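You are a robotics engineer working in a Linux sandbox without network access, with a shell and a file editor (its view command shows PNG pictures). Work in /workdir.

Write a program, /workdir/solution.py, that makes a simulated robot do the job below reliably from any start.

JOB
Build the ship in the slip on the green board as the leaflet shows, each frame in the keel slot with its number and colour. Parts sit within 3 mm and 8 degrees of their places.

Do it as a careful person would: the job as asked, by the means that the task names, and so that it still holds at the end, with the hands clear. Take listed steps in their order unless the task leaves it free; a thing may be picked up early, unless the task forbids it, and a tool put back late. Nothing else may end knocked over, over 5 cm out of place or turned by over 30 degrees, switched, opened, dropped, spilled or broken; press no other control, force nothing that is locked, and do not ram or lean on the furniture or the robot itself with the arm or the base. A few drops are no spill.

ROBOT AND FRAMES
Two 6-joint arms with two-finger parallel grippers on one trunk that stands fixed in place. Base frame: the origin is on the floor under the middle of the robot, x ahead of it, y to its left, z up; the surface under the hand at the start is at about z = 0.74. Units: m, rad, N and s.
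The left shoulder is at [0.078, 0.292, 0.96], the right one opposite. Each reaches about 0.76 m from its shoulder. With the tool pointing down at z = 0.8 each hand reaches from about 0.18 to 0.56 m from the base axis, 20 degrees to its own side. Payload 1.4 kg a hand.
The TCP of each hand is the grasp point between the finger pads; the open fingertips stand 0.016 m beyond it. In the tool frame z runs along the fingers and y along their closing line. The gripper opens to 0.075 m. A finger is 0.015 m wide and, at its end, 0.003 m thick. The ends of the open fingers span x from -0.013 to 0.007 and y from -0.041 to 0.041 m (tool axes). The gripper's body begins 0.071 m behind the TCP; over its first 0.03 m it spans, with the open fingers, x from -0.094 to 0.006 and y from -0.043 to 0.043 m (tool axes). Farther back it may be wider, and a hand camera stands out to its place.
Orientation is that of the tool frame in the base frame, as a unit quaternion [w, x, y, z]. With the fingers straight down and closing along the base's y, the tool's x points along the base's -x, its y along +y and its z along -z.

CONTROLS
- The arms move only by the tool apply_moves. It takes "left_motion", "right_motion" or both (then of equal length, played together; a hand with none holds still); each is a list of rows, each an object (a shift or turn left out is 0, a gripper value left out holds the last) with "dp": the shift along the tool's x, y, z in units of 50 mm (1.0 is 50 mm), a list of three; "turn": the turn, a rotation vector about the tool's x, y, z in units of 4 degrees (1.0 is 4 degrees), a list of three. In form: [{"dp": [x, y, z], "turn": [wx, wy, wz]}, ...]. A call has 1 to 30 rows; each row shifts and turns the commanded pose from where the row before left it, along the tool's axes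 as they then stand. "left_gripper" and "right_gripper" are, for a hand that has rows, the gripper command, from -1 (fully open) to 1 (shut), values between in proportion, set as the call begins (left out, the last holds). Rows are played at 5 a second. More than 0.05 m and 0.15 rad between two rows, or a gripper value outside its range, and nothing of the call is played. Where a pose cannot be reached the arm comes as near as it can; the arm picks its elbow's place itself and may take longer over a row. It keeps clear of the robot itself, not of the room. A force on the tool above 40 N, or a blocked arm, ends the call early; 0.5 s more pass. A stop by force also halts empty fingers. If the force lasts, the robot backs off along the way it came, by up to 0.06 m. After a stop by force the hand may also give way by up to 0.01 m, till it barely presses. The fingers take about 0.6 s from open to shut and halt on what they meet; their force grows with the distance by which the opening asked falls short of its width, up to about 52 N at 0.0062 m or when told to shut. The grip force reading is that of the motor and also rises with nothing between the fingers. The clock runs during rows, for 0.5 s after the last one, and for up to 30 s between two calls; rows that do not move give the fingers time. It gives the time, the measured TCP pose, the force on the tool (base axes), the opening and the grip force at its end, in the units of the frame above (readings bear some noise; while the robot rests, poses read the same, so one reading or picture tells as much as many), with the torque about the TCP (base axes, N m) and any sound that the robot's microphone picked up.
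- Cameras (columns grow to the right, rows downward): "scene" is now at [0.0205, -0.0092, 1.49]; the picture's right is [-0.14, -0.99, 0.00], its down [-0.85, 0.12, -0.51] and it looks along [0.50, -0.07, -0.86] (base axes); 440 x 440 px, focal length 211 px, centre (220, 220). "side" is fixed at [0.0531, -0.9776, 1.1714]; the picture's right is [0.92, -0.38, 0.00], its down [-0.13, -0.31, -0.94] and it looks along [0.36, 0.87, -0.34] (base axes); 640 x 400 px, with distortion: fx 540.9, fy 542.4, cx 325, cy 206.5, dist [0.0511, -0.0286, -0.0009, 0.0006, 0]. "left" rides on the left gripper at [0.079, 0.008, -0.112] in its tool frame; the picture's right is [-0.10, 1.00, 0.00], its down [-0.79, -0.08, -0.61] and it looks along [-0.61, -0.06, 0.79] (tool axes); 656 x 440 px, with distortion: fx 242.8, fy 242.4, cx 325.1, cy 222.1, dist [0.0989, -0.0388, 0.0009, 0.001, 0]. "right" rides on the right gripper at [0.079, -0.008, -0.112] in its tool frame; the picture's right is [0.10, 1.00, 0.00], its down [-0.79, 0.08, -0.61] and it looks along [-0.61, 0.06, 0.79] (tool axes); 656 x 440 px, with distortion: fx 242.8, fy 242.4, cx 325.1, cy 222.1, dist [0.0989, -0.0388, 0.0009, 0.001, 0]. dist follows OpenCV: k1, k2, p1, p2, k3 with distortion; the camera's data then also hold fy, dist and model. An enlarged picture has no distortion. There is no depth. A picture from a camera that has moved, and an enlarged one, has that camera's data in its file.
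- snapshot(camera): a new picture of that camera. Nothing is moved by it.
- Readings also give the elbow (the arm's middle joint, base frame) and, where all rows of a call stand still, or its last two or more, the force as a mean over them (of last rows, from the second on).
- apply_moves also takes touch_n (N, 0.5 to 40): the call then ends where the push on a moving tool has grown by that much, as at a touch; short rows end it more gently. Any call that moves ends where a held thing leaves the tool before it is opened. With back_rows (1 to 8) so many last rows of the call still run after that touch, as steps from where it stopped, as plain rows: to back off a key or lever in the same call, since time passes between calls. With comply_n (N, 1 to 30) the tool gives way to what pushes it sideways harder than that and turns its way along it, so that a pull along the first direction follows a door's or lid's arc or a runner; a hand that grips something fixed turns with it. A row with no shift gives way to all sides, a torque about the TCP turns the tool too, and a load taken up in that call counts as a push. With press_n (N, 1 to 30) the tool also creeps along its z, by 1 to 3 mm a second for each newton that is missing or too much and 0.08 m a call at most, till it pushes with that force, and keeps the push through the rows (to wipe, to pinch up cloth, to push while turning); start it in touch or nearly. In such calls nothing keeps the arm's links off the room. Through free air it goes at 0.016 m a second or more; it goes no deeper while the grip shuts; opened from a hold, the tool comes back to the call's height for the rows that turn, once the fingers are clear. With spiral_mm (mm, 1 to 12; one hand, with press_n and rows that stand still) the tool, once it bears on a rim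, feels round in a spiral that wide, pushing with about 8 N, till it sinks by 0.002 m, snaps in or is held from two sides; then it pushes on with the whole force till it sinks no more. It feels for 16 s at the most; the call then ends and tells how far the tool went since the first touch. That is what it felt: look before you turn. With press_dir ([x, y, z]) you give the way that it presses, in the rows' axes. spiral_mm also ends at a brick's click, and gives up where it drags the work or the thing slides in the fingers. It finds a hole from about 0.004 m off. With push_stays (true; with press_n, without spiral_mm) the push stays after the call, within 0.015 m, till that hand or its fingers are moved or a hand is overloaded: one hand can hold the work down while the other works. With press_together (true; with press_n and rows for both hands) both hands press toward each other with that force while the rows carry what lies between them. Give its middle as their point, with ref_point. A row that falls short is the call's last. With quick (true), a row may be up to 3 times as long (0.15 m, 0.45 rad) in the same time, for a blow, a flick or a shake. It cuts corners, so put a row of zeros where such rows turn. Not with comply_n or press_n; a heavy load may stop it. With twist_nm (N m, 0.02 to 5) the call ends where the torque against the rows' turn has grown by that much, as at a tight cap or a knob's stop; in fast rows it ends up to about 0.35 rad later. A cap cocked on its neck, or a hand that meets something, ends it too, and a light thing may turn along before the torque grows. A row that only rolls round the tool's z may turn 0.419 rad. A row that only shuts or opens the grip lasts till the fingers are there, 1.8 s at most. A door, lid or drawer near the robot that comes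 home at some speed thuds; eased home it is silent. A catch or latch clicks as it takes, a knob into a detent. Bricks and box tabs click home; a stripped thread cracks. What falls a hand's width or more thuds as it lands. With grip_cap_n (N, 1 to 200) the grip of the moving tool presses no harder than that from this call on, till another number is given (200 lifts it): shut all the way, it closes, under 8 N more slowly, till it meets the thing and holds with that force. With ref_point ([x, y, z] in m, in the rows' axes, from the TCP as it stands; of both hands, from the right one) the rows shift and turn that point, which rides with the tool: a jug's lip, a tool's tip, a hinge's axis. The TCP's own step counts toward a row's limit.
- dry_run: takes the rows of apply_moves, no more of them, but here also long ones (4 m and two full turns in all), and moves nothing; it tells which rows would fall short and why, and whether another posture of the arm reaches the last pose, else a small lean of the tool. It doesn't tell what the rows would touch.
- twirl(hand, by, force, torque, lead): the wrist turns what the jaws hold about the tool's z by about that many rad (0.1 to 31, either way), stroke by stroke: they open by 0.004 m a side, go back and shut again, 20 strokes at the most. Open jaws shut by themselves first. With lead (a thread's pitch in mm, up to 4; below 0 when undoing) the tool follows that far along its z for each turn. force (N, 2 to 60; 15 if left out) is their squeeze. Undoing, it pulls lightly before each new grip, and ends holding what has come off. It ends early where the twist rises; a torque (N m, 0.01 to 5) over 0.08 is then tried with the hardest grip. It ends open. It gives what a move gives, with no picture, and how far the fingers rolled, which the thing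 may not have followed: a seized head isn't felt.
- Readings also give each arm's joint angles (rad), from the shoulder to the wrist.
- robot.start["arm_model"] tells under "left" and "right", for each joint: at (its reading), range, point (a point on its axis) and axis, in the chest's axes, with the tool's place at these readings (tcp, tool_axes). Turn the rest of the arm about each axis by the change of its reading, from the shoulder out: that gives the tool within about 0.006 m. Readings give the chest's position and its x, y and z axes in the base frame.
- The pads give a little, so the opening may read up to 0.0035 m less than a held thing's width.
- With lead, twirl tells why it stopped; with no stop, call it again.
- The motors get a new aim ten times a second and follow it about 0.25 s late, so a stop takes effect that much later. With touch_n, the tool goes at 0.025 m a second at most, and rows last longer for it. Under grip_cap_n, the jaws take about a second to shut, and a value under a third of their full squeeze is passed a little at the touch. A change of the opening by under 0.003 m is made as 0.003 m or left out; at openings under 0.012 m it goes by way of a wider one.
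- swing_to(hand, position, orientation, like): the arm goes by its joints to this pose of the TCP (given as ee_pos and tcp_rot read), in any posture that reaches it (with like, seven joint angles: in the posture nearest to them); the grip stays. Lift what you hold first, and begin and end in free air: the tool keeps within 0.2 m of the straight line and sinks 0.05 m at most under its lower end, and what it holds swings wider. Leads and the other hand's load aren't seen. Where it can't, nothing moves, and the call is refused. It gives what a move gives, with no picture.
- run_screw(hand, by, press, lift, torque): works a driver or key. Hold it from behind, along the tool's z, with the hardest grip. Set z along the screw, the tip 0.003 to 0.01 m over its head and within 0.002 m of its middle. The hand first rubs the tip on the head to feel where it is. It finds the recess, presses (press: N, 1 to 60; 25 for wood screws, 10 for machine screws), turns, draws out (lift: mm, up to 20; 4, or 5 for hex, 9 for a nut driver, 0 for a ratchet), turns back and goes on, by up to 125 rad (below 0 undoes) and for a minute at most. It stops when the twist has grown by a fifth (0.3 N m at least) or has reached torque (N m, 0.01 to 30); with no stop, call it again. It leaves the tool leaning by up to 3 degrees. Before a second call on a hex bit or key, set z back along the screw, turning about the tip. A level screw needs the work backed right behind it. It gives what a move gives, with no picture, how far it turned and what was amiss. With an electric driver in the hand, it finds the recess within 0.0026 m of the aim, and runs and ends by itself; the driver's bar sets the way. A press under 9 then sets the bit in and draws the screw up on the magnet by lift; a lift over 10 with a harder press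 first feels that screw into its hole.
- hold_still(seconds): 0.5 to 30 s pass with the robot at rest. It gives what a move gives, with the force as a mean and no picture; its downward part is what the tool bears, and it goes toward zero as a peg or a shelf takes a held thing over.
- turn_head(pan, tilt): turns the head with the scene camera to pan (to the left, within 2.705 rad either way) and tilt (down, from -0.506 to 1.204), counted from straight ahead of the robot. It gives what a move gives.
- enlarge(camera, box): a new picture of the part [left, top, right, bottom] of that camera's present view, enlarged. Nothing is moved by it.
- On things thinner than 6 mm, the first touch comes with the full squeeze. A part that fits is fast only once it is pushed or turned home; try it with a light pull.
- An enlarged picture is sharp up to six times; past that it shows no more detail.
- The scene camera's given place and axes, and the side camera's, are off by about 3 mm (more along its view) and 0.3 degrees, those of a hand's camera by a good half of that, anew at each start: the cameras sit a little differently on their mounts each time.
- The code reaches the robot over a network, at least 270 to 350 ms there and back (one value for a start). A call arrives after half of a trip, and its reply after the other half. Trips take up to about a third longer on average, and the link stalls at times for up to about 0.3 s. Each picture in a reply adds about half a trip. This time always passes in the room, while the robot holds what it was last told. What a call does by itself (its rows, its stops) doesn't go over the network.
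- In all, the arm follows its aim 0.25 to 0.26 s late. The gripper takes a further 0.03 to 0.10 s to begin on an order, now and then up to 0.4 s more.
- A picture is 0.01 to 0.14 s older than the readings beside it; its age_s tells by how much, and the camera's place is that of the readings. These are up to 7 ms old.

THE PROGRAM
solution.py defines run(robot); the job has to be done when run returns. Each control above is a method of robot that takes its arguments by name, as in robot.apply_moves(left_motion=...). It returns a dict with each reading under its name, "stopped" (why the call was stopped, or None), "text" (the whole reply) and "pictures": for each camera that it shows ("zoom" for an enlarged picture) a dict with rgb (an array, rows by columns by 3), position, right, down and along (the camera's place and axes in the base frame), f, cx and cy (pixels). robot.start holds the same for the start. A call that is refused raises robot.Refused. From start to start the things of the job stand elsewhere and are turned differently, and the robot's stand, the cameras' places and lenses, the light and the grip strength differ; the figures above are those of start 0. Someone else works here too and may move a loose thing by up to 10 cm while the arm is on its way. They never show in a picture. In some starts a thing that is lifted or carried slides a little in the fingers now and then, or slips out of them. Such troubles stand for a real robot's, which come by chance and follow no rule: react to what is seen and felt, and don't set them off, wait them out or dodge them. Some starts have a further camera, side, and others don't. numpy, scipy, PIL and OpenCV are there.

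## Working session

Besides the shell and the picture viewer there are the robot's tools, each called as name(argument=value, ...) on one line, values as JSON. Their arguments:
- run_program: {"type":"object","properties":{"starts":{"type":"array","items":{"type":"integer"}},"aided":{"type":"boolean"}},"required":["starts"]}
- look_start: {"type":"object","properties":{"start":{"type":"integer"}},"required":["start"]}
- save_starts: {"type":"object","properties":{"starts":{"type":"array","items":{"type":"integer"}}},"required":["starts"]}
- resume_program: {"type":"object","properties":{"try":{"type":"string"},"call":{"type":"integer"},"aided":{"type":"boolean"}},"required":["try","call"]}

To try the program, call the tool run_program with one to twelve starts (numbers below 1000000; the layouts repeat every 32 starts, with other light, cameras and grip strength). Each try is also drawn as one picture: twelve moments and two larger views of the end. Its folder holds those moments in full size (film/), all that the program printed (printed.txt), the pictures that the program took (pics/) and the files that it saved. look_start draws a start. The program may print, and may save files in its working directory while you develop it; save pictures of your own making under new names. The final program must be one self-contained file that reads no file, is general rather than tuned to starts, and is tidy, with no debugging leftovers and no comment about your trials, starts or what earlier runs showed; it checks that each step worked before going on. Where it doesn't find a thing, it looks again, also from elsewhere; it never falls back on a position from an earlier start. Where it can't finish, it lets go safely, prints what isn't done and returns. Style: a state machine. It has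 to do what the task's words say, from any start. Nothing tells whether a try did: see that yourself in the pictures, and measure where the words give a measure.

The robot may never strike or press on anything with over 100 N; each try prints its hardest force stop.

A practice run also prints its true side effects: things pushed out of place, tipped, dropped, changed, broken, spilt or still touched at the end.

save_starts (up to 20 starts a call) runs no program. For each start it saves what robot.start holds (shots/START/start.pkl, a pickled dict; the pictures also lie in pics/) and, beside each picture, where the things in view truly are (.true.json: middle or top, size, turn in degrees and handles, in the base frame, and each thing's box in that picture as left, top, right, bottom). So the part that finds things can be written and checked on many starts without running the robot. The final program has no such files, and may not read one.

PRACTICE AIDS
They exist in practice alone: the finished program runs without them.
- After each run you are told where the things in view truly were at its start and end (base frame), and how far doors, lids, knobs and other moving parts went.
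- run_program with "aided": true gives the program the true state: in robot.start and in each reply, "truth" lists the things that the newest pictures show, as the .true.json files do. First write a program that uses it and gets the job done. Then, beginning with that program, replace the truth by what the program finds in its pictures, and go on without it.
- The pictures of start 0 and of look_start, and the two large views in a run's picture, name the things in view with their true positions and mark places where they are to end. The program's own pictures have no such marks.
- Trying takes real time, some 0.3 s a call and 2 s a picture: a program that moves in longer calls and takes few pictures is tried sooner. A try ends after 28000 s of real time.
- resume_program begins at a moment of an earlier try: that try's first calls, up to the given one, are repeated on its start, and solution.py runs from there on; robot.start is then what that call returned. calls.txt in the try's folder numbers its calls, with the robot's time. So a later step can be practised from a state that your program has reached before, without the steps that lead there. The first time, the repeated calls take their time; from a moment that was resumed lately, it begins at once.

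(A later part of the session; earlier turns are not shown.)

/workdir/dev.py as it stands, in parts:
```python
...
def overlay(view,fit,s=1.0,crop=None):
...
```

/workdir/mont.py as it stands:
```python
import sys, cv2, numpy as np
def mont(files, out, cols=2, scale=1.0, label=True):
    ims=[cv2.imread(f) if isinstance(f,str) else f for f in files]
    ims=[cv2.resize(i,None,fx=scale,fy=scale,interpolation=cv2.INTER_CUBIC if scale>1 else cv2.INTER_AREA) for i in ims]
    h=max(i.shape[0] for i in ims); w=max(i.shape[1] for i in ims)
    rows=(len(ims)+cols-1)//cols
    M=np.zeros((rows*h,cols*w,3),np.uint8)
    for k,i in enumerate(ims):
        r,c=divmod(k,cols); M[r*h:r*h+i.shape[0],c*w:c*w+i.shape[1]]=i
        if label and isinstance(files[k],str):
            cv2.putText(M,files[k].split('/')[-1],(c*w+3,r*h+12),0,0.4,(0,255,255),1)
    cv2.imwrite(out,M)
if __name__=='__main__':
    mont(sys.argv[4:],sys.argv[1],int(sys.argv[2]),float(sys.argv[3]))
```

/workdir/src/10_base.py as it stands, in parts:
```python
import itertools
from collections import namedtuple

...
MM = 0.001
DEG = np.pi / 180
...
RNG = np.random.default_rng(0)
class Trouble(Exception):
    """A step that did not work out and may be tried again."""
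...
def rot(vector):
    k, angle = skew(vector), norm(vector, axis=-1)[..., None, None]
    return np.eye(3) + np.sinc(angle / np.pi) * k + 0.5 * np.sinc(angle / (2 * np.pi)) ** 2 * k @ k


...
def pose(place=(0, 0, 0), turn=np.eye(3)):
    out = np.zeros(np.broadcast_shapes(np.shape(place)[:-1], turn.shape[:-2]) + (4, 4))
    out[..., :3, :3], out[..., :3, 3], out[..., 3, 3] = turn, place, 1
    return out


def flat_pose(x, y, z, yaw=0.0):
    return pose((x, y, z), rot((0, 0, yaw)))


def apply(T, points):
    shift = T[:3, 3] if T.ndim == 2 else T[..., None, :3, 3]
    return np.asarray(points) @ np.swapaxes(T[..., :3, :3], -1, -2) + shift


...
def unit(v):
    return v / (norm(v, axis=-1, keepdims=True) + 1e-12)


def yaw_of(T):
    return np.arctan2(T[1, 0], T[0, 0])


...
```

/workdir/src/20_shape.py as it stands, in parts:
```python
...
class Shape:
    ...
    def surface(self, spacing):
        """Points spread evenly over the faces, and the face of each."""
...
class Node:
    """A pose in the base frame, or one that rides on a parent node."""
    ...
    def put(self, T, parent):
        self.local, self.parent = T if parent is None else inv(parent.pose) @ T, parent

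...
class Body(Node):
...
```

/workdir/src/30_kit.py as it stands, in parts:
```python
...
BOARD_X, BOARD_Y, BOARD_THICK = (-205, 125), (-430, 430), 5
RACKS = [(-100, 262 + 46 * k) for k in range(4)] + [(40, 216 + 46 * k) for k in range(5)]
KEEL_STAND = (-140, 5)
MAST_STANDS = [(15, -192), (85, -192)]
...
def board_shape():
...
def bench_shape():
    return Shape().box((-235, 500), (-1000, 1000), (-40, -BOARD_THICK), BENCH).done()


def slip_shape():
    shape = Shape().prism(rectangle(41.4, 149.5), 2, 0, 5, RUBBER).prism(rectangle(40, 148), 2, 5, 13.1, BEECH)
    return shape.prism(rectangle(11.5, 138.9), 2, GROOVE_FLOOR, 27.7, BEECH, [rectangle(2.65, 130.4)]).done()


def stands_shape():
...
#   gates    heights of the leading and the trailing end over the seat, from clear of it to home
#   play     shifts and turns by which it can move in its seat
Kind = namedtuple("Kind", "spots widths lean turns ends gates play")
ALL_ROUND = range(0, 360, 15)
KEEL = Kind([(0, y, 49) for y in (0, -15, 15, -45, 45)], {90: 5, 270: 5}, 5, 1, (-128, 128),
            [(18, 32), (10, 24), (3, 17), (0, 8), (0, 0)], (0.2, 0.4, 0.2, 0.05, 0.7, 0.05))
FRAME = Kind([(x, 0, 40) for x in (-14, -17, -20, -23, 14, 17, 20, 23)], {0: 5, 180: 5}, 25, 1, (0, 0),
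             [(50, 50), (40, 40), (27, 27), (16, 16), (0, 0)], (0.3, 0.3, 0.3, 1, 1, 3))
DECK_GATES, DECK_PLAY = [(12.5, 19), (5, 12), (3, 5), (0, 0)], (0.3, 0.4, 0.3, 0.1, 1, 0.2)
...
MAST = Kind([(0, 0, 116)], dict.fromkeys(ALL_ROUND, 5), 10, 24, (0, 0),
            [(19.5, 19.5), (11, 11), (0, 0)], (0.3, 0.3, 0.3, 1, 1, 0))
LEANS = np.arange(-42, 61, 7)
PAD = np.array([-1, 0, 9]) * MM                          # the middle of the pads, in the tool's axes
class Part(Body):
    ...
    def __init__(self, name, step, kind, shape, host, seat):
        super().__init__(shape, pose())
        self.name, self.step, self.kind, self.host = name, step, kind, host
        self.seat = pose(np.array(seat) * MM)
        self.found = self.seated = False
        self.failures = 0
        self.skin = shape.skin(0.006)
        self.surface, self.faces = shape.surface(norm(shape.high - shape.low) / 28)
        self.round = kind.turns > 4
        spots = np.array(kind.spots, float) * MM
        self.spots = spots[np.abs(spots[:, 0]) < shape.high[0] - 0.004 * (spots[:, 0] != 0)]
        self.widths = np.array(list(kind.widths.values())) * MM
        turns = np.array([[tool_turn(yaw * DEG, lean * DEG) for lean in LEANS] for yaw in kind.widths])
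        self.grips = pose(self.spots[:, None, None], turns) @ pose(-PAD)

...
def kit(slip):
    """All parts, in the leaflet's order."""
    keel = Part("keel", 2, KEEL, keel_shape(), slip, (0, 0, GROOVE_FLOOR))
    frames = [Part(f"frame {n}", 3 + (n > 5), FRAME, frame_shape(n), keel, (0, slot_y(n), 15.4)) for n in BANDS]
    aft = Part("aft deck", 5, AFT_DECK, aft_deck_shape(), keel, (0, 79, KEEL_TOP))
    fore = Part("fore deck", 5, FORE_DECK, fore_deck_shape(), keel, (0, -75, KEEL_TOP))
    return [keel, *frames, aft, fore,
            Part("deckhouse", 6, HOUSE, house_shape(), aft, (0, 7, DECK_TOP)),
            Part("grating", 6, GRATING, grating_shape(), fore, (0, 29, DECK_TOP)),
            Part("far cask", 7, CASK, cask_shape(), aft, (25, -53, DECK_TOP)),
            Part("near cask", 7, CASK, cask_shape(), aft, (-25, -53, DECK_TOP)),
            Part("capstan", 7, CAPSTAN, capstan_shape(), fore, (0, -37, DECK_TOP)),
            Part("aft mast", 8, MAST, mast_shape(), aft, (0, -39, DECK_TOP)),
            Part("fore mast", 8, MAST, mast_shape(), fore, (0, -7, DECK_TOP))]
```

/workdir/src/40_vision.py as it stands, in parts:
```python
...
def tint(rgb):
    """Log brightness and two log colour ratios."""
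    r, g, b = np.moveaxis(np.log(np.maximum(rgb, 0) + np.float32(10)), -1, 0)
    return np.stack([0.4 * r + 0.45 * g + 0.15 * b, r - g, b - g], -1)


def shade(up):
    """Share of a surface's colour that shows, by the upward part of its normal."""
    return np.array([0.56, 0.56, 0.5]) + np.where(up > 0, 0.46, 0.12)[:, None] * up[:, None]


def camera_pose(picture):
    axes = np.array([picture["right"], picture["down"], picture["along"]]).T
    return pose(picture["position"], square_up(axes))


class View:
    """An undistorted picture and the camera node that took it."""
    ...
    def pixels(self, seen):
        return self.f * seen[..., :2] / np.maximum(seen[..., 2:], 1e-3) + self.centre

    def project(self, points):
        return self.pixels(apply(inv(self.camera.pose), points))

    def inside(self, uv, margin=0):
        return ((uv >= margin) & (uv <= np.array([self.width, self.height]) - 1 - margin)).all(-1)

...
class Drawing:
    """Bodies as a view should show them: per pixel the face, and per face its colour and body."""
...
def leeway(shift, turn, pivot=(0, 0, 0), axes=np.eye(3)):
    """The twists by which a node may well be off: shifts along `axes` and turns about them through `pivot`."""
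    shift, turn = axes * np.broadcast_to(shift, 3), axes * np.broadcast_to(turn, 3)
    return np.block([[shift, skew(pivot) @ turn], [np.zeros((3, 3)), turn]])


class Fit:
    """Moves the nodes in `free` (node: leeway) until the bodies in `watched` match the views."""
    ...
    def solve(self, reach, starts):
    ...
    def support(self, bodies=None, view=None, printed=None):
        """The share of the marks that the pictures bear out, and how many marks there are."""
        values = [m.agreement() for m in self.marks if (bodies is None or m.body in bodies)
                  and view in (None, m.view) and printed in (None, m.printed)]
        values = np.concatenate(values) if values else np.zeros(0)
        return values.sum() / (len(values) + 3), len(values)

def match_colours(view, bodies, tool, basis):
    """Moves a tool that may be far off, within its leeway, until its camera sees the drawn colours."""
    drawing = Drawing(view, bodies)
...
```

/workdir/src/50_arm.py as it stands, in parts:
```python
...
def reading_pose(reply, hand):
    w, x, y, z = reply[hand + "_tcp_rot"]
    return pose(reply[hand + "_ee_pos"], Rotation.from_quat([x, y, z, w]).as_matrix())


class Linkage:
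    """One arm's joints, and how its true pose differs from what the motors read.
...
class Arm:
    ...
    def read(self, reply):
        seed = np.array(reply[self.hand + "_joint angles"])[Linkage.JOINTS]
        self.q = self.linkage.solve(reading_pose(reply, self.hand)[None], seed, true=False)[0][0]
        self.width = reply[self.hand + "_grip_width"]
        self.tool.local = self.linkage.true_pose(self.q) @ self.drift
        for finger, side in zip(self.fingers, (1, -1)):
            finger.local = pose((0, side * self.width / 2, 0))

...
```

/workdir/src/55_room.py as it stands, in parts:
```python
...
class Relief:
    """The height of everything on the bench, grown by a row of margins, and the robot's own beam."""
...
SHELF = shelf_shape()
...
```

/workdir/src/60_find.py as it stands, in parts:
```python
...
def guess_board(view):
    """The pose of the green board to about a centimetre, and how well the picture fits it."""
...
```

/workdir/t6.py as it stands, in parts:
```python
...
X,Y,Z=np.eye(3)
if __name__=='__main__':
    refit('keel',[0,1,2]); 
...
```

```bash
cd /workdir && python3 - <<'E'
import re
s=open('src/40_vision.py').read()
s=s.replace('''    def inside(self, uv, margin=0):''','''    def around(self, points, margin):
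        """The piece of the view that shows the points, with a margin in pixels."""
        uv, size = self.project(points), np.array([self.width, self.height])
        low = np.clip(uv.min(0) - margin, 0, size - 8).astype(int)
        high = np.clip(uv.max(0) + margin, low + 8, size).astype(int)
        piece = copy.copy(self)
        piece.rgb, piece.centre = self.rgb[low[1]:high[1], low[0]:high[0]], self.centre - low
        piece.width, piece.height = high - low
        return piece

    def inside(self, uv, margin=0):''')
s=s.replace("return values.sum() / (len(values) + 3), len(values)\n\ndef match","return values.sum() / (len(values) + 3), len(values)\n\n\ndef match")
open('src/40_vision.py','w').write(s)
s=open('src/10_base.py').read()
s=s.replace("import itertools\n","import copy\nimport itertools\n")
open('src/10_base.py','w').write(s)
E
cat >> src/60_find.py <<'E'

def joined(tiles):
    """One picture out of enlarged pictures that a camera took from one place."""
    f = tiles[0]["f"]
    lows = np.array([(-tile["cx"], -tile["cy"]) for tile in tiles]) * [[f / tile["f"]] for tile in tiles]
    sizes = np.array([tile["rgb"].shape[1::-1] for tile in tiles]) * [[f / tile["f"]] for tile in tiles]
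    origin = lows.min(0)
    size = np.rint((lows + sizes).max(0) - origin).astype(int)
    rgb = np.zeros((size[1], size[0], 3), np.uint8)
    for tile, low in zip(tiles, lows):
        scale = f / tile["f"]
        warp = np.c_[scale * np.eye(2), low - origin + (scale - 1) / 2]
        cv2.warpAffine(tile["rgb"], warp, size.tolist(), rgb, cv2.INTER_LINEAR, cv2.BORDER_TRANSPARENT)
    return dict(tiles[0], rgb=rgb, cx=-origin[0], cy=-origin[1])


def density(stray, spread):
    spread = np.array(spread, np.float32)
    return np.exp(-0.5 * np.sum((stray / spread) ** 2, -1)) / (15.7 * spread.prod())


class Evidence:
    """Tells where a part's colours would explain a view better than the known bodies do."""
    ODD = 0.03                                           # density of colours that nothing explains

    def __init__(self, view, bodies):
        drawing = Drawing(view, bodies)
        seen = tint(cv2.GaussianBlur(view.rgb, (0, 0), 1.0) / view.gain)
        stray, owners = seen - tint(drawing.colours)[drawing.face], drawing.owners[drawing.face]
        for index in np.flatnonzero(np.bincount(owners[owners >= 0]) > owners.size / 20):
            stray[owners == index] -= np.median(stray[::3, ::3][owners[::3, ::3] == index], 0)
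        shadow = np.array([0.3, 0, 0], np.float32)
        usual = 0.7 * density(stray, (0.15, 0.06, 0.07)) + 0.3 * density(stray + shadow, (0.35, 0.1, 0.12))
        self.view = view
        self.table = np.dstack([seen, np.log(usual + self.ODD), drawing.nearness]).reshape(-1, 5)

    def score(self, part, poses, count):
        """For each pose, from -1 to 1 or so: the share of the part that is seen less the share that is belied."""
        pick = RNG.permutation(len(part.faces))[:count]
        normals, view = part.shape.normals[part.faces[pick]], self.view
        colours = tint(part.shape.colours[part.faces[pick]] * shade(normals @ poses[0, 2, :3])).astype(np.float32)
        T = (inv(view.camera.pose) @ poses).astype(np.float32)
        seen = apply(T, part.surface[pick].astype(np.float32))
        facing = np.maximum(-unit(T[:, None, :3, 3]) @ T[:, :3, :3] @ normals.T.astype(np.float32), 0)[:, 0]
        uv = view.pixels(seen)
        cell = np.clip(np.rint(uv).astype(int), 0, (view.width - 1, view.height - 1))
        row = self.table[cell[..., 1] * view.width + cell[..., 0]]
        gain = np.log(density(row[..., :3] - colours, (0.33, 0.11, 0.14)) + self.ODD) - row[..., 3]
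        shown = view.inside(uv) & (row[..., 4] * (seen[..., 2] - 0.003) < 1)
        return np.sum(facing * shown * np.clip(gain / 3, -1, 1), 1) / (facing.sum(1) + 1e-6)

    def likely_poses(self, part, board, middle, half, count):
        """The best few poses, apart from each other, for the part standing within a rectangle on the board."""
        size = norm((part.shape.high - part.shape.low)[:2])
        tries = int(np.prod(half) / size ** 2 * 250 * 16 / min(part.kind.turns, 16)) + 200
        places = np.c_[middle + half * RNG.uniform(-1, 1, (tries, 2)), RNG.uniform(-np.pi, np.pi, tries)]
        rough = np.concatenate([self.score(part, board @ standing(lot), 60) for lot in np.array_split(places, 8)])
        places = places[np.argsort(-rough)[:80]]
        for wobble in (1, 0.6, 0.3):
            shifts = RNG.normal(0, wobble * np.array([size / 20, size / 20, 0.15]), (12, 80, 3))
            shifts[0] = 0
            scores = self.score(part, board @ standing((places + shifts).reshape(-1, 3)), 300).reshape(12, 80)
            places, scores = (places + shifts)[scores.argmax(0), np.arange(80)], scores.max(0)
        best = []
        for index in np.argsort(-scores):
            gaps = places[best] - places[index]
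            turned = np.cos(gaps[:, 2] * part.kind.turns * (not part.round)) < 0.8
            if ((norm(gaps[:, :2], axis=1) > size / 4) | turned).all():
                best.append(index)
        return list(zip(scores[best[:count]], board @ standing(places[best[:count]])))


def over_edge(places):
    """How far points in the board's axes lie outside the board."""
    low, high = np.array([BOARD_X, BOARD_Y]).T * MM
    return np.maximum(low - places[..., :2], places[..., :2] - high).max(-1)


def standing(places):
    """Upright poses in the board's axes for rows of x, y and yaw."""
    heights = -BOARD_THICK * MM * np.clip(over_edge(places) / 0.01, 0, 1)
    return pose(np.c_[places[:, :2], heights], rot(places[:, 2:] * (0, 0, 1)))

E
cat > t14.py <<'E'
from dev import *
import re
def truth(k):
    return {t['name']:t for t in json.load(open(f'shots/{k}/pics/000_scene.true.json'))['things']}
NAMES={'aft deck':'aft deck','fore deck':'fore deck','deckhouse':'white deckhouse','grating':'cargo grating','capstan':'brass capstan','far cask':'water cask','near cask':'water cask'}
def load(k):
    L=pickle.load(open(glob.glob(f'runs/01[01]_start{k}/log.pkl')[0],'rb'))
    cam=Node(camera_pose(L['whole'])); whole=View(L['whole'],cam); B,_=guess_board(whole)
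    board=Body(board_shape(),B); fixed=[board]+[Body(s,pose(),board) for s in (bench_shape(),slip_shape(),stands_shape())]+[Body(SHELF,pose())]
    view=View(joined(L['tiles'][::-1]),cam)
    f=Fit([view],fixed,[board,fixed[2]],{board:leeway((.006,.006,0),(0,0,1*DEG)),cam:leeway((.003,.003,.005),.3*DEG)},[.015,.006,.003],40)
    return view,board,fixed,f
if __name__=='__main__':
  ims=[]
  for k in map(int,sys.argv[1:]):
    t0=time.time(); view,board,fixed,f=load(k); tr=truth(k)
    off=board.pose[:3,3]-(np.array(tr['plywood keel']['centre'])+(.14,.01,0)) if 'plywood keel' in tr else np.zeros(3); off[2]=0
    print(k,off*1000,round(yaw_of(board.pose)/DEG,2),f.support(printed=True),f.support(printed=False),view.gain,round(time.time()-t0,2))
    parts=kit(fixed[2]); bodies=list(fixed)
    parts[0].put(board.pose@flat_pose(-.14,.005,0),board); bodies.append(parts[0])
    for p,(x,y) in zip(parts[-2:],MAST_STANDS): p.put(board.pose@flat_pose(x*MM,y*MM,0),board); bodies.append(p)
    for n,(x,y) in zip([3,7,1,5,9,6,2,8,4],RACKS): parts[n].put(board.pose@flat_pose(x*MM,y*MM,0),board); bodies.append(parts[n])
    for p in [parts[i] for i in (10,11,12,13,16,14,15)]:
        t0=time.time(); ev=Evidence(view,bodies); t1=time.time()
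        c=ev.likely_poses(p,board.pose,np.array([-.035,-.03]),np.array([.2,.45]),3); t2=time.time(); out=[]
        for s,T in c:
            p.put(T,board); v=view.around(apply(T,p.shape.corners),30)
            edge=over_edge(apply(p.local,p.shape.corners)); e=float(edge.max()>0 and edge.min()<0)
            f=Fit([v],bodies+[p],[p],{p:leeway((.002,.002,.002*e),np.array([4*e,4*e,4*(not p.round)])*DEG)},[.006,.003,.002],12)
            out.append((s,*f.support(),p.pose,ev.score(p,p.pose[None],600)[0]))
        best=max(out,key=lambda o:o[1]+o[4]); p.put(best[3],board); bodies.append(p)
        t=tr.get(NAMES[p.name]); err=(apply(p.pose,p.shape.middle)-t['centre']-off)*1000 if t else None
        print(f'   {p.name:10s}',' '.join(f'[{o[0]:.2f} {o[4]:.2f} s{o[1]:.2f} n{o[2]}]' for o in out),err,f'{t1-t0:.1f} {t2-t1:.1f} {time.time()-t2:.1f}')
    ims.append(overlay(view,Fit([view],bodies,bodies[5:],{},[.002])))
  mont(ims,'v/a.png',1)
E
python3 t14.py 4 7 8
```

```text
4 [1.82 0.58 0.  ] -0.05 (np.float64(0.7521697725873465), 979) (np.float64(0.8074584616475508), 742) [0.78 0.77 0.87] 0.44
   aft deck   [0.43 0.44 s0.62 n307] [0.33 0.24 s0.33 n257] [0.32 0.25 s0.19 n240] [ 2.02 -2.8  -2.3 ] 0.1 0.3 0.1
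   fore deck  [0.55 0.40 s0.30 n281] [0.38 0.17 s0.14 n266] [0.33 0.16 s0.21 n249] [ 2.67 13.71 -3.56] 0.1 0.3 0.1
   deckhouse  [0.77 0.77 s0.61 n118] [0.74 0.75 s0.60 n120] [0.68 0.60 s0.19 n115] [ 0.2  -0.52  0.75] 0.1 0.6 0.1
   grating    [0.92 0.92 s0.90 n62] [0.80 0.92 s0.88 n63] [0.77 0.81 s0.38 n63] [-0.06 -0.72  0.9 ] 0.1 0.6 0.1
   capstan    [0.64 0.65 s0.76 n37] [0.00 0.00 s0.05 n8] [0.00 0.00 s0.00 n0] [-0.35 -0.81  0.  ] 0.1 0.5 0.1
   far cask   [0.79 0.75 s0.72 n16] [0.65 0.59 s0.69 n19] [0.55 0.79 s0.63 n18] [ 0.34 -0.81  0.  ] 0.1 0.7 0.1
   near cask  [0.65 0.58 s0.74 n17] [0.36 0.27 s0.18 n27] [0.34 0.22 s0.24 n18] [-215.92  183.41    0.  ] 0.1 0.7 0.1
7 [-2.8  -1.38  0.  ] -0.14 (np.float64(0.7190793741416682), 896) (np.float64(0.8526503751129034), 501) [1.02 0.96 1.01] 0.36
   aft deck   [0.75 0.71 s0.60 n284] [0.72 0.67 s0.34 n349] [0.62 0.57 s0.18 n333] [-0.44 -1.51 -0.34] 0.1 0.2 0.1
   fore deck  [0.97 0.96 s0.66 n314] [0.66 0.59 s0.27 n306] [0.57 0.54 s0.28 n280] [-0.53 -1.09 -0.05] 0.1 0.2 0.1
   deckhouse  [0.46 0.35 s0.00 n61] [0.41 0.36 s0.00 n114] [0.41 0.38 s0.01 n29] [-43.06 -45.16  -4.25] 0.1 0.5 0.0
   grating    [0.88 0.80 s0.86 n53] [0.83 0.82 s0.86 n54] [0.82 0.64 s0.27 n57] [-0.26 -0.92  0.9 ] 0.1 0.6 0.1
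   capstan    [0.53 0.48 s0.56 n32] [0.11 0.43 s0.56 n32] [0.00 -0.01 s0.12 n12] [-0.19 -1.06  0.  ] 0.1 0.5 0.1
   far cask   [0.83 0.76 s0.55 n28] [0.80 0.72 s0.68 n29] [0.34 0.26 s0.48 n18] [ -47.87 -457.55    0.  ] 0.1 0.6 0.1
   near cask  [0.82 0.74 s0.57 n29] [0.36 0.29 s0.51 n12] [0.18 0.10 s0.25 n8] [ 0.42 -1.1   0.  ] 0.1 0.6 0.1
8 [ 4.38 -0.04  0.  ] 0.27 (np.float64(0.7275502819215088), 975) (np.float64(0.7876010424916207), 716) [0.82 0.73 0.76] 0.46
   aft deck   [0.69 0.73 s0.28 n309] [0.63 0.66 s0.66 n329] [0.58 0.55 s0.33 n333] [ 3.22 -1.63 -1.32] 0.2 0.2 0.1
   fore deck  [0.96 0.92 s0.67 n294] [0.64 0.54 s0.21 n313] [0.52 0.56 s0.23 n233] [ 1.72 -1.12 -0.05] 0.1 0.2 0.1
   deckhouse  [0.63 0.60 s0.67 n133] [0.58 0.50 s0.16 n145] [0.50 0.37 s0.17 n139] [ 0.77 -2.14 -0.04] 0.1 0.6 0.1
   grating    [0.90 0.85 s0.90 n66] [0.86 0.87 s0.91 n67] [0.85 0.89 s0.90 n67] [ 1.45 -1.75  0.9 ] 0.1 0.6 0.1
   capstan    [0.80 0.73 s0.75 n37] [0.55 0.72 s0.73 n44] [0.25 -0.09 s0.23 n41] [ 2.15 -1.64  0.04] 0.1 0.5 0.1
   far cask   [0.78 0.73 s0.62 n17] [0.43 0.75 s0.65 n21] [0.39 0.74 s0.69 n19] [ -67.95 -331.31    5.  ] 0.1 0.6 0.1
   near cask  [0.36 0.36 s0.54 n18] [0.11 0.13 s0.55 n22] [0.08 0.03 s0.20 n2] [-1.68 -0.14  0.  ] 0.1 0.6 0.1
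```

```bash
cd /workdir && cat > t11.py <<'E'
from dev import *
st,log=pickle.load(open(f'runs/{sys.argv[1]}/log.pkl','rb')); h='right'; K=Linkage(st,h); q00=None
for tag,cmd,r in log:
    q=np.array(r[h+'_joint angles'])[K.JOINTS]; qc=K.solve(cmd[None],q,False)[0][0]; Tr=reading_pose(r,h); q=K.solve(Tr[None],q,False)[0][0]
    if q00 is None: q00=qc
    if tag[0] in 'jd': print(f"{tag:6s} c {(qc-q00)[:4]/DEG} c-r {(qc-q)/DEG} dx {np.round((Tr-cmd)[:3,3]*1e3,1)}")
E
python3 t11.py 009_start1 | sed 's/  */ /g' | awk 'NR<=28 || NR>56 || (NR>28 && NR%2==0)'
```

```text
j0 c [ 0.2 -0. 0. -0. ] c-r [ 0.05 0.07 0. -0.01 0.46 0.04] dx [-0.3 0.9 0.6]
j0 c [ 0.4 -0. 0. -0. ] c-r [ 0.19 -0.02 0.28 -0.45 0.45 0.09] dx [-0.5 -0.5 1.1]
j0 c [ 0.6 -0. 0. -0. ] c-r [ 0.18 -0.06 0.3 -0.44 0.43 0. ] dx [-0.4 -0.4 0.9]
j0 c [ 0.8 -0. 0.01 -0. ] c-r [ 0.1 -0.04 -0.32 0.16 0.15 -0.03] dx [-0.7 -0.7 -1.7]
j0 c [ 1. -0. 0. -0.] c-r [ 0.16 -0.05 -0.15 0.1 0.1 0.07] dx [ 0.1 -1.1 -1. ]
j0 c [ 1.2 -0. 0. -0. ] c-r [ 0.2 -0.03 -0.14 0.06 0.08 0.03] dx [ 0.2 -1.4 -0.8]
j0 c [ 1.4 -0. 0. -0. ] c-r [ 0.16 0.01 -0.16 0.09 0.17 0.13] dx [-0. -1. -0.6]
j0 c [ 1.2 -0. 0. -0. ] c-r [ 0.04 0.01 -0.13 0.06 0.18 0.09] dx [-0.4 -0. -0.5]
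j0 c [ 1. -0. 0. -0.] c-r [-0.04 0.09 -0.27 0.07 0.08 0.1 ] dx [-1. 0.1 -0.5]
j0 c [ 0.8 -0. 0. -0. ] c-r [-0.07 0.13 -0.18 -0. 0.2 0.03] dx [-1.1 0.7 0.2]
j0 c [ 0.6 -0. 0. -0. ] c-r [-0.14 0.03 -0.1 -0.08 -0.01 -0.06] dx [-1.2 0.7 -0.2]
j0 c [ 0.4 -0. 0. -0. ] c-r [-0.18 -0.06 0.43 -0.35 0.06 -0.01] dx [-0.3 1.6 1.4]
j0 c [ 0.2 -0. 0. -0. ] c-r [-0.11 -0.02 0.2 -0.16 0.08 -0.09] dx [-0.2 1.2 0.7]
j0 c [ 0. -0. 0. -0.] c-r [-0.17 -0.01 0.11 -0.08 0.09 -0.06] dx [-0.5 1.6 0.4]
j1 c [ 0. 0.2 0. -0. ] c-r [-0.05 0.2 -0.35 0.17 0.2 -0.07] dx [-1. 0.6 0. ]
j1 c [ 0. 0.4 0.01 -0. ] c-r [-0.15 0.46 -0.41 0.37 0.1 -0.04] dx [-0.3 1.5 1.7]
j1 c [ 0. 0.6 0. -0. ] c-r [-0.15 0.17 0.09 -0.21 -0.03 -0.06] dx [-0.6 1. 1.7]
j1 c [ 0. 0.8 0.01 -0.01] c-r [-0.08 0.39 0.14 -0.21 0.09 0.01] dx [-0. 0.9 3.5]
j1 c [ 0. 1. 0. -0.] c-r [-0.07 0.34 -0.28 0.2 0.08 0.02] dx [-0.3 0.7 1.3]
j1 c [ 0. 1.2 0. -0. ] c-r [-0.13 0.41 -0.06 0.2 0.02 -0.04] dx [0.7 1.5 2.8]
j1 c [ 0. 1.4 0. -0. ] c-r [-0.13 0.22 0.11 -0.04 0.1 -0.06] dx [0.1 1.6 2.1]
j1 c [ 0. 1.2 0.01 -0. ] c-r [-0.14 -0.15 0.5 -0.26 0.1 -0.08] dx [0.4 1.8 1. ]
j1 c [ 0. 1. 0. -0.] c-r [-0.09 -0.24 0.26 0.02 0.17 -0.02] dx [ 0.4 1.5 -0.7]
j1 c [ 0. 0.8 0.01 -0. ] c-r [-0.22 -0.29 0. 0.14 -0.1 -0.01] dx [-0.5 1.3 -2.2]
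j1 c [ 0. 0.6 0. -0. ] c-r [-0.15 -0.65 0.19 -0.1 -0.01 -0.08] dx [-1. 0.9 -4.1]
j1 c [ 0. 0.4 0. -0. ] c-r [-0.19 -0.77 0.53 -0.42 0.2 -0.13] dx [-1.3 1.8 -3.5]
j1 c [ 0. 0.2 0.01 -0.01] c-r [-0.27 -0.49 0.37 -0.11 -0.09 -0.05] dx [-0.3 1.9 -2.1]
j1 c [ 0. -0. 0.01 -0. ] c-r [-0.11 -0.35 0.09 0.14 0.04 -0. ] dx [ 0. 1.1 -2.3]
j2 c [ 0. -0. 0.41 -0. ] c-r [-0.02 -0.4 0.14 0.01 0.03 -0.05] dx [-0. 0.3 -2.4]
j2 c [ 0. -0. 0.8 -0. ] c-r [-0.07 -0.34 0.49 -0.09 0.08 0.01] dx [ 1. 1.3 -0.5]
j2 c [ 0. -0. 1.2 -0. ] c-r [-0.1 -0.22 0.3 0.01 0.11 -0.04] dx [ 0.6 1.5 -0.4]
j2 c [ 0. -0. 1.2 -0. ] c-r [-0.04 -0.32 0.23 -0.23 0.04 -0.1 ] dx [-0.5 0.3 -1.4]
j2 c [ 0. -0. 0.8 -0. ] c-r [-0.05 -0.34 0.33 -0.2 0.07 0.03] dx [-0. 0.6 -1.1]
j2 c [ 0. -0. 0.41 -0.01] c-r [-0.22 -0.32 -0.08 0.15 0.01 -0.13] dx [-1. 1.6 -2.8]
j2 c [ 0. -0. 0. -0.] c-r [-0.11 -0.33 0.64 -0.49 -0.07 -0.11] dx [0.2 0.9 0.3]
j3 c [ 0. -0. 0.01 0.39] c-r [-0.05 -0.16 -0.38 0.39 -0.02 -0.07] dx [-0.5 0.2 -2.8]
j3 c [ 0. -0. 0. 0.8] c-r [-0.07 -0.17 -0.5 0.47 0.06 0. ] dx [-1. 0.4 -3.4]
j3 c [ 0. -0. 0.01 1.19] c-r [-0.1 0.09 -0.75 0.7 0. -0.02] dx [-0.8 0.5 -2.6]
j3 c [ 0. -0. 0.01 1.19] c-r [-0.04 0.01 -0.63 0.42 -0. 0.03] dx [-1.3 -0.3 -2.7]
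j3 c [ 0. -0. 0. 0.8] c-r [ 0.02 0.18 -0.38 0.42 -0.11 0.01] dx [ 0.4 -0.4 -0.3]
j3 c [ 0. -0. 0. 0.4] c-r [-0.07 -0.04 0.2 -0.3 -0.02 0.03] dx [-0.5 0.3 0.6]
j3 c [ 0. -0. 0. -0.] c-r [ 0.04 0.09 -0.41 0.15 -0.05 -0.07] dx [-0.9 -0.9 -1.1]
down1 c [ 0. 0. -0. -0.] c-r [ 0.01 0.09 0.79 -0.13 0.04 -0.08] dx [3.1 1.5 4.1]
down1 c [ 0. -0. 0. -0.] c-r [ 0.09 0.22 -0.65 0.52 -0.03 -0.01] dx [-0.2 -1. -1.2]
down1 c [ 0. -0. 0. -0.] c-r [ 0.08 0.55 -0.61 0.66 -0.01 -0.01] dx [ 0.9 -0.3 1.5]
down1 c [ 0. -0. 0. -0.] c-r [ 0.06 0.29 0.28 -0.22 -0.03 -0.04] dx [ 1. -0.1 3.4]
down4 c [ 0. -0. 0. -0.] c-r [ 0.05 0.39 -0.13 0.08 -0.03 -0.05] dx [ 0.5 -0.3 2.4]
down4 c [ 0. -0. 0.01 -0.01] c-r [ 0.03 0.56 -0.39 0.08 0.02 0.04] dx [-0.6 -0.5 2.5]
down4 c [ 0. -0. 0. -0.] c-r [-0.1 0.34 0.17 -0.02 0.02 -0.08] dx [0.8 1.3 3.3]
down4 c [ 0. -0. 0.01 -0. ] c-r [-0.02 0.42 0.15 -0.12 -0.08 0. ] dx [0.8 0.3 3.8]
down12 c [ 0. -0. 0. -0.] c-r [ 0.04 0.31 -0.31 -0.01 0.01 0.03] dx [-0.9 -0.7 1. ]
down12 c [ 0. 0. -0. -0.] c-r [-0.02 0.69 -0.43 -0.17 -0.04 -0.01] dx [-1.6 -0.7 3.3]
down12 c [ 0. 0. -0. -0.] c-r [ 0.03 0.73 -0.55 0.06 0.02 0.04] dx [-1.1 -0.7 3.1]
down12 c [ 0. 0. -0. -0.] c-r [-0.05 0.93 -0.29 -0.19 -0.08 -0.02] dx [-0.8 -0.2 5.7]
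```

```bash
cd /workdir && python3 - <<'E'
s=open('src/30_kit.py').read()
s=s.replace('''#   play     shifts and turns by which it can move in its seat
Kind = namedtuple("Kind", "spots widths lean turns ends gates play")''','''#   play     shifts and turns by which it can move in its seat
#   stands   where on the board it is kept, if it has a stand
Kind = namedtuple("Kind", "spots widths lean turns ends gates play stands", defaults=[()])''')
s=s.replace("(0.2, 0.4, 0.2, 0.05, 0.7, 0.05))","(0.2, 0.4, 0.2, 0.05, 0.7, 0.05), [KEEL_STAND])")
s=s.replace("(0.3, 0.3, 0.3, 1, 1, 3))","(0.3, 0.3, 0.3, 1, 1, 3), RACKS)")
s=s.replace("(0.3, 0.3, 0.3, 1, 1, 0))\nLEANS","(0.3, 0.3, 0.3, 1, 1, 0), MAST_STANDS)\nLEANS")
s=s.replace("        self.round = kind.turns > 4\n","        self.round = kind.turns > 4\n        self.size = norm((shape.high - shape.low)[:2])\n")
open('src/30_kit.py','w').write(s)
s=open('src/60_find.py').read()
s=s.replace('''        size = norm((part.shape.high - part.shape.low)[:2])
        tries = int(np.prod(half) / size ** 2 * 250 * 16 / min(part.kind.turns, 16)) + 200''','''        size = part.size
        tries = int(np.prod(half) / min(size, 0.1) ** 2 * 4000 / min(part.kind.turns, 16)) + 200''')
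open('src/60_find.py','w').write(s)
E
cat > src/65_bench.py <<'E'

class Workbench:
    """What is known to stand on the bench, and how it is found."""
    WHOLE = np.array([-0.035, -0.03]), np.array([0.215, 0.48])     # middle and half sizes, in the board's axes

    def __init__(self, robot):
        self.robot = robot
        self.board = Body(board_shape(), pose())
        self.slip, self.stands = Body(slip_shape(), pose(), self.board), Body(stands_shape(), pose(), self.board)
        self.landmarks = [self.board, self.slip, self.stands]
        self.backdrop = [Body(bench_shape(), pose(), self.board), Body(SHELF, pose())]
        self.parts = kit(self.slip)
        self.placed = False

    def known_parts(self, but=None):
        return [part for part in self.parts if part.found and part is not but]

    def bodies(self, but=None):
        return self.landmarks + self.backdrop + self.known_parts(but)

    def relief(self, but=None):
        return Relief(self.board.pose, self.landmarks + self.known_parts(but))

    def head_picture(self, box=None):
        whole = [0, 0, *self.robot.start["pictures"]["scene"]["rgb"].shape[1::-1]]
        return self.robot.enlarge(camera="scene", box=box or whole)["pictures"]["zoom"]

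    def face_board(self):
        """Turns the head to the board, and places the board roughly."""
        for pan in (0, -0.6, 0.6):
            self.robot.turn_head(pan=pan, tilt=1.05)
            picture = self.head_picture()
            place, score = guess_board(View(picture, Node(camera_pose(picture))))
            if score > 0.35:
                self.board.local = place
                self.robot.turn_head(pan=float(np.arctan2(place[1, 3], 1)), tilt=1.05)
                return
        raise Trouble("the green board is not in sight")

    def overview(self):
        """A sharp view of the whole board from the head camera, put together from enlarged pieces."""
        if not self.placed:
            self.face_board()
        picture = self.head_picture()
        camera, side = Node(camera_pose(picture)), picture["rgb"].shape[0]
        middle, half = self.WHOLE
        spots = np.c_[middle + half * RNG.uniform(-1, 1, (2000, 2)), RNG.uniform(0, 0.05, 2000)]
        uv = np.clip(View(picture, camera).project(apply(self.board.pose, spots)), 0, side - 1)
        step = int(side / 5.5)
        origin = (uv.min(0) + uv.max(0) - step * np.ceil(np.ptp(uv, axis=0) / step)) // 2
        corners = np.clip(origin + step * np.unique((uv - origin) // step, axis=0), 0, side - step).astype(int)
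        view = View(joined([self.head_picture([*c.tolist(), *(c + step).tolist()]) for c in corners]), camera)
        free = {camera: leeway((0.003, 0.003, 0.005), 0.3 * DEG)}
        if not self.placed:
            free[self.board] = leeway((0.006, 0.006, 0), (0, 0, 0.5 * DEG))
        fit = Fit([view], self.bodies(), [self.board, self.slip], free, [0.015, 0.006, 0.003], 60)
        if min(fit.support([self.board])[0], fit.support([self.slip])[0]) < 0.35:
            raise Trouble("the board and the slip do not look as they should")
        self.placed = True
        return view

    def resting_leeway(self, part, shift, turn):
        """How a part on the board may be off; one that lies over the board's edge may also be tilted."""
        outside = over_edge(apply(part.local, part.shape.corners))
        tilt = 0.3 * DEG + (outside.min() < 0.002 < outside.max() + 0.004) * min(0.005 / part.size, 7 * DEG)
        if part.kind.stands:
            tilt = 1.2 * DEG
        return leeway((shift, shift, 0.0002 + 0.0015 * (outside.max() > -0.002)), (tilt, tilt, turn * (not part.round)))

    def find(self, part, view, area=None, others=()):
        """Looks for a loose part in the view: in its stands, or standing anywhere within `area`."""
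        bodies = self.bodies(but=part) + list(others)
        evidence = Evidence(view, bodies)
        for in_stands in (True, False)[not part.kind.stands:]:
            if in_stands:
                poses = self.board.pose @ standing(np.c_[part.kind.stands, np.zeros(len(part.kind.stands))] * MM)
                taken = [other.pose[:3, 3] for other in self.known_parts(but=part)]
                poses = [T for T in poses if all(norm(T[:3, 3] - place) > 0.01 for place in taken)]
                poses = sorted(poses, key=lambda T: -evidence.score(part, T[None], 2000)[0])[:2]
            else:
                poses = evidence.likely_poses(part, self.board.pose, *(area or self.WHOLE), 5)
            results = [self.verify(part, T, evidence, bodies) for T in poses]
            merit, best = max(results, key=lambda result: result[0], default=(0, None))
            if merit > 0.7:
                part.put(best, self.board)
                part.found = True
                return merit
        part.found = False
        return 0

    def verify(self, part, T, evidence, bodies):
        """Fits the part's edges to the view from a guessed pose; gives the merit of the fit and the pose."""
        part.put(T, self.board)
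        shift = np.clip(part.size / 25, 0.002, 0.006)
        piece = evidence.view.around(apply(T, part.shape.corners), 40)
        fit = Fit([piece], bodies + [part], [part], {part: self.resting_leeway(part, shift, 4 * DEG)},
                  [3 * shift, 0.003, 0.002], 30)
        support, score = fit.support()[0], evidence.score(part, part.pose[None], 2000)[0]
        return (support > 0.35) * (score > 0.15) * (support + score), part.pose

    def survey(self):
        """Looks with the head camera for all parts that are not yet found, the large ones first."""
        view = self.overview()
        for part in sorted(self.parts, key=lambda part: (not part.kind.stands, -part.size)):
            if not part.found:
                self.find(part, view)

E
python3 - <<'E'
s=open('/workdir/src/60_find.py').read()
s=s.replace("return list(zip(scores[best[:count]], board @ standing(places[best[:count]])))","return board @ standing(places[best[:count]])")
open('/workdir/src/60_find.py','w').write(s)
E
cat > t14.py <<'E'
from dev import *
def truth(k):
    import re
    return {t['name']:t for t in json.load(open(f'shots/{k}/pics/000_scene.true.json'))['things']}
NUM='one two three four five six seven eight nine'.split()
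NAMES={'keel':'plywood keel','aft deck':'aft deck','fore deck':'fore deck','deckhouse':'white deckhouse','grating':'cargo grating','capstan':'brass capstan','far cask':'water cask','near cask':'water cask',**{f'frame {i+1}':f'number {n} frame' for i,n in enumerate(NUM)}}
def load(k):
    L=pickle.load(open(glob.glob(f'runs/01[01]_start{k}/log.pkl')[0],'rb'))
    cam=Node(camera_pose(L['whole'])); whole=View(L['whole'],cam); W=Workbench(None); W.board.local,_=guess_board(whole)
    view=View(joined(L['tiles'][::-1]),cam)
    f=Fit([view],W.bodies(),[W.board,W.slip],{W.board:leeway((.006,.006,0),(0,0,.5*DEG)),cam:leeway((.003,.003,.005),.3*DEG)},[.015,.006,.003],60)
    return view,W,f
if __name__=='__main__':
  for k in map(int,sys.argv[1:]):
    t0=time.time(); view,W,f=load(k); tr=truth(k); out=[]
    off=W.board.pose[:3,3]-(np.array(tr['plywood keel']['centre'])+(.14,.01,0)) if 'plywood keel' in tr else np.zeros(3); off[2]=0
    for p in sorted(W.parts,key=lambda part: (not part.kind.stands, -part.size)):
        m=W.find(p,view); t=tr.get(NAMES.get(p.name)); err=norm(apply(p.pose,p.shape.middle)-t['centre']-off)*1000 if t and 'cask' not in p.name else 0
        out.append(f"{p.name[0]}{p.name.split()[-1][0]}:{m:.1f}"+(f'({err:.0f}mm)' if err>3 and m else ''))
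    print(k,f'{f.support([W.board])[0]:.2f} {f.support([W.slip])[0]:.2f} {time.time()-t0:.0f}s',' '.join(out))
    cv2.imwrite(f'v/s{k}.png',overlay(view,Fit([view],W.bodies(),W.known_parts(),{},[.002])))
E
(python3 t14.py 0 1 2 3 4 5 6 7 > v/o1.txt 2>&1 & python3 t14.py 8 9 10 11 12 13 14 15 > v/o2.txt 2>&1; wait; cat v/o1.txt v/o2.txt)
```

```text
0 0.75 0.84 11s kk:1.7 f5:1.4 f4:1.4 f6:1.4 f3:1.5 f7:1.4 f2:1.4 f8:1.5 f1:1.3 f9:1.2 am:1.7 fm:1.4 ad:1.3 fd:1.6 dd:1.5 gg:1.7 cc:1.3 fc:1.6 nc:1.5
1 0.74 0.83 13s kk:1.7 f5:1.4 f4:1.4 f6:1.4 f3:1.5 f7:1.4 f2:1.5 f8:1.5 f1:1.3 f9:1.3 am:1.8 fm:1.1 ad:0.0 fd:1.7 dd:1.6 gg:0.0 cc:1.2 fc:0.0 nc:0.0
2 0.72 0.81 19s kk:1.6 f5:1.4 f4:1.4 f6:1.3 f3:1.4 f7:1.3 f2:1.4 f8:1.4 f1:1.2 f9:1.3 am:1.5 fm:1.3 ad:1.6 fd:1.7 dd:1.5 gg:1.7 cc:1.4 fc:1.2 nc:0.0
3 0.74 0.85 15s kk:1.7 f5:1.5 f4:1.4 f6:1.4 f3:1.5 f7:1.3 f2:1.4 f8:1.5 f1:1.2 f9:1.3 am:1.5 fm:1.3 ad:1.6 fd:1.6 dd:1.5 gg:1.7 cc:1.4 fc:1.5 nc:1.2
4 0.76 0.86 18s kk:1.6 f5:1.4 f4:1.4 f6:1.4 f3:1.6 f7:1.3 f2:1.4 f8:1.5 f1:1.1 f9:1.4 am:1.6 fm:1.4 ad:1.1(5mm) fd:1.1(5mm) dd:1.4 gg:1.8 cc:1.3 fc:1.4 nc:1.4
5 0.75 0.86 9s kk:1.7 f5:1.4 f4:1.4 f6:1.4 f3:1.5 f7:1.3 f2:1.4 f8:1.5 f1:1.1 f9:1.3 am:1.8 fm:1.4 ad:1.2 fd:1.6 dd:1.6 gg:1.8 cc:1.1 fc:1.5 nc:1.4
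6 0.72 0.80 11s kk:1.6 f5:1.4 f4:1.4 f6:1.3 f3:1.4 f7:1.4 f2:1.5 f8:1.5 f1:1.4 f9:1.2 am:1.7 fm:1.3 ad:1.1 fd:1.6 dd:1.5 gg:1.8 cc:1.4 fc:1.5 nc:1.5
7 0.75 0.83 9s kk:1.7 f5:1.4 f4:1.4 f6:1.4 f3:1.5 f7:1.3 f2:1.4 f8:1.4 f1:1.1 f9:1.2 am:1.4 fm:1.1 ad:1.4 fd:1.6 dd:0.0 gg:1.7 cc:1.0 fc:1.4 nc:1.4
8 0.75 0.76 13s kk:1.6 f5:1.4 f4:1.4 f6:1.5 f3:1.5 f7:1.2 f2:1.3 f8:1.5 f1:1.0 f9:1.3 am:1.7 fm:1.3 ad:1.4 fd:1.6 dd:1.3 gg:1.8 cc:1.5(5mm) fc:1.4 nc:1.0
9 0.75 0.84 12s kk:1.7 f5:1.4 f4:1.4 f6:1.4 f3:1.5 f7:1.4 f2:1.4 f8:1.5 f1:1.0 f9:1.4 am:1.5 fm:1.5 ad:1.2 fd:1.3 dd:1.4 gg:1.8 cc:1.4 fc:1.5 nc:1.5
10 0.75 0.84 14s kk:1.7 f5:1.3 f4:1.4 f6:1.4 f3:1.5 f7:1.5 f2:1.4 f8:1.4 f1:1.3 f9:1.3 am:1.7 fm:1.3 ad:1.0(7mm) fd:1.0 dd:1.5 gg:1.7(6mm) cc:1.3 fc:1.6 nc:1.5
11 0.73 0.81 12s kk:1.7 f5:1.4 f4:1.4 f6:1.4 f3:1.5 f7:1.3 f2:1.5 f8:1.5 f1:1.2 f9:1.3 am:1.6 fm:1.4 ad:1.4 fd:1.6 dd:1.6 gg:1.8 cc:1.4 fc:1.5 nc:1.1
12 0.77 0.87 12s kk:1.7 f5:1.4 f4:1.4 f6:1.5 f3:1.5 f7:1.2 f2:1.4 f8:1.5 f1:1.1 f9:1.3 am:1.7 fm:1.4 ad:1.5 fd:1.2 dd:1.7 gg:1.6 cc:1.5(6mm) fc:1.4 nc:0.9
13 0.72 0.82 16s kk:1.6 f5:1.4 f4:1.4 f6:1.3 f3:1.5 f7:1.4 f2:1.4 f8:1.4 f1:1.3 f9:1.3 am:1.7 fm:1.6 ad:1.4 fd:1.7 dd:1.1 gg:1.5(4mm) cc:1.3 fc:1.5 nc:1.5
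14 0.71 0.83 11s kk:1.6 f5:1.3 f4:1.4 f6:1.4 f3:1.5 f7:1.4 f2:1.4 f8:1.4 f1:1.3 f9:1.2 am:1.6 fm:1.4 ad:1.4 fd:1.1 dd:1.7 gg:1.9 cc:1.2 fc:1.6 nc:1.0
15 0.77 0.84 10s kk:1.6 f5:1.5 f4:1.5 f6:1.5 f3:1.6 f7:1.4 f2:1.4 f8:1.5 f1:1.2 f9:1.2 am:1.8 fm:1.3 ad:1.2 fd:1.2 dd:1.6 gg:1.6(3mm) cc:1.4(4mm) fc:1.5 nc:1.5
```

```bash
cd /workdir && python3 mont.py v/a.png 1 1.0 v/s1.png v/s2.png
```

```text
(no output)
```

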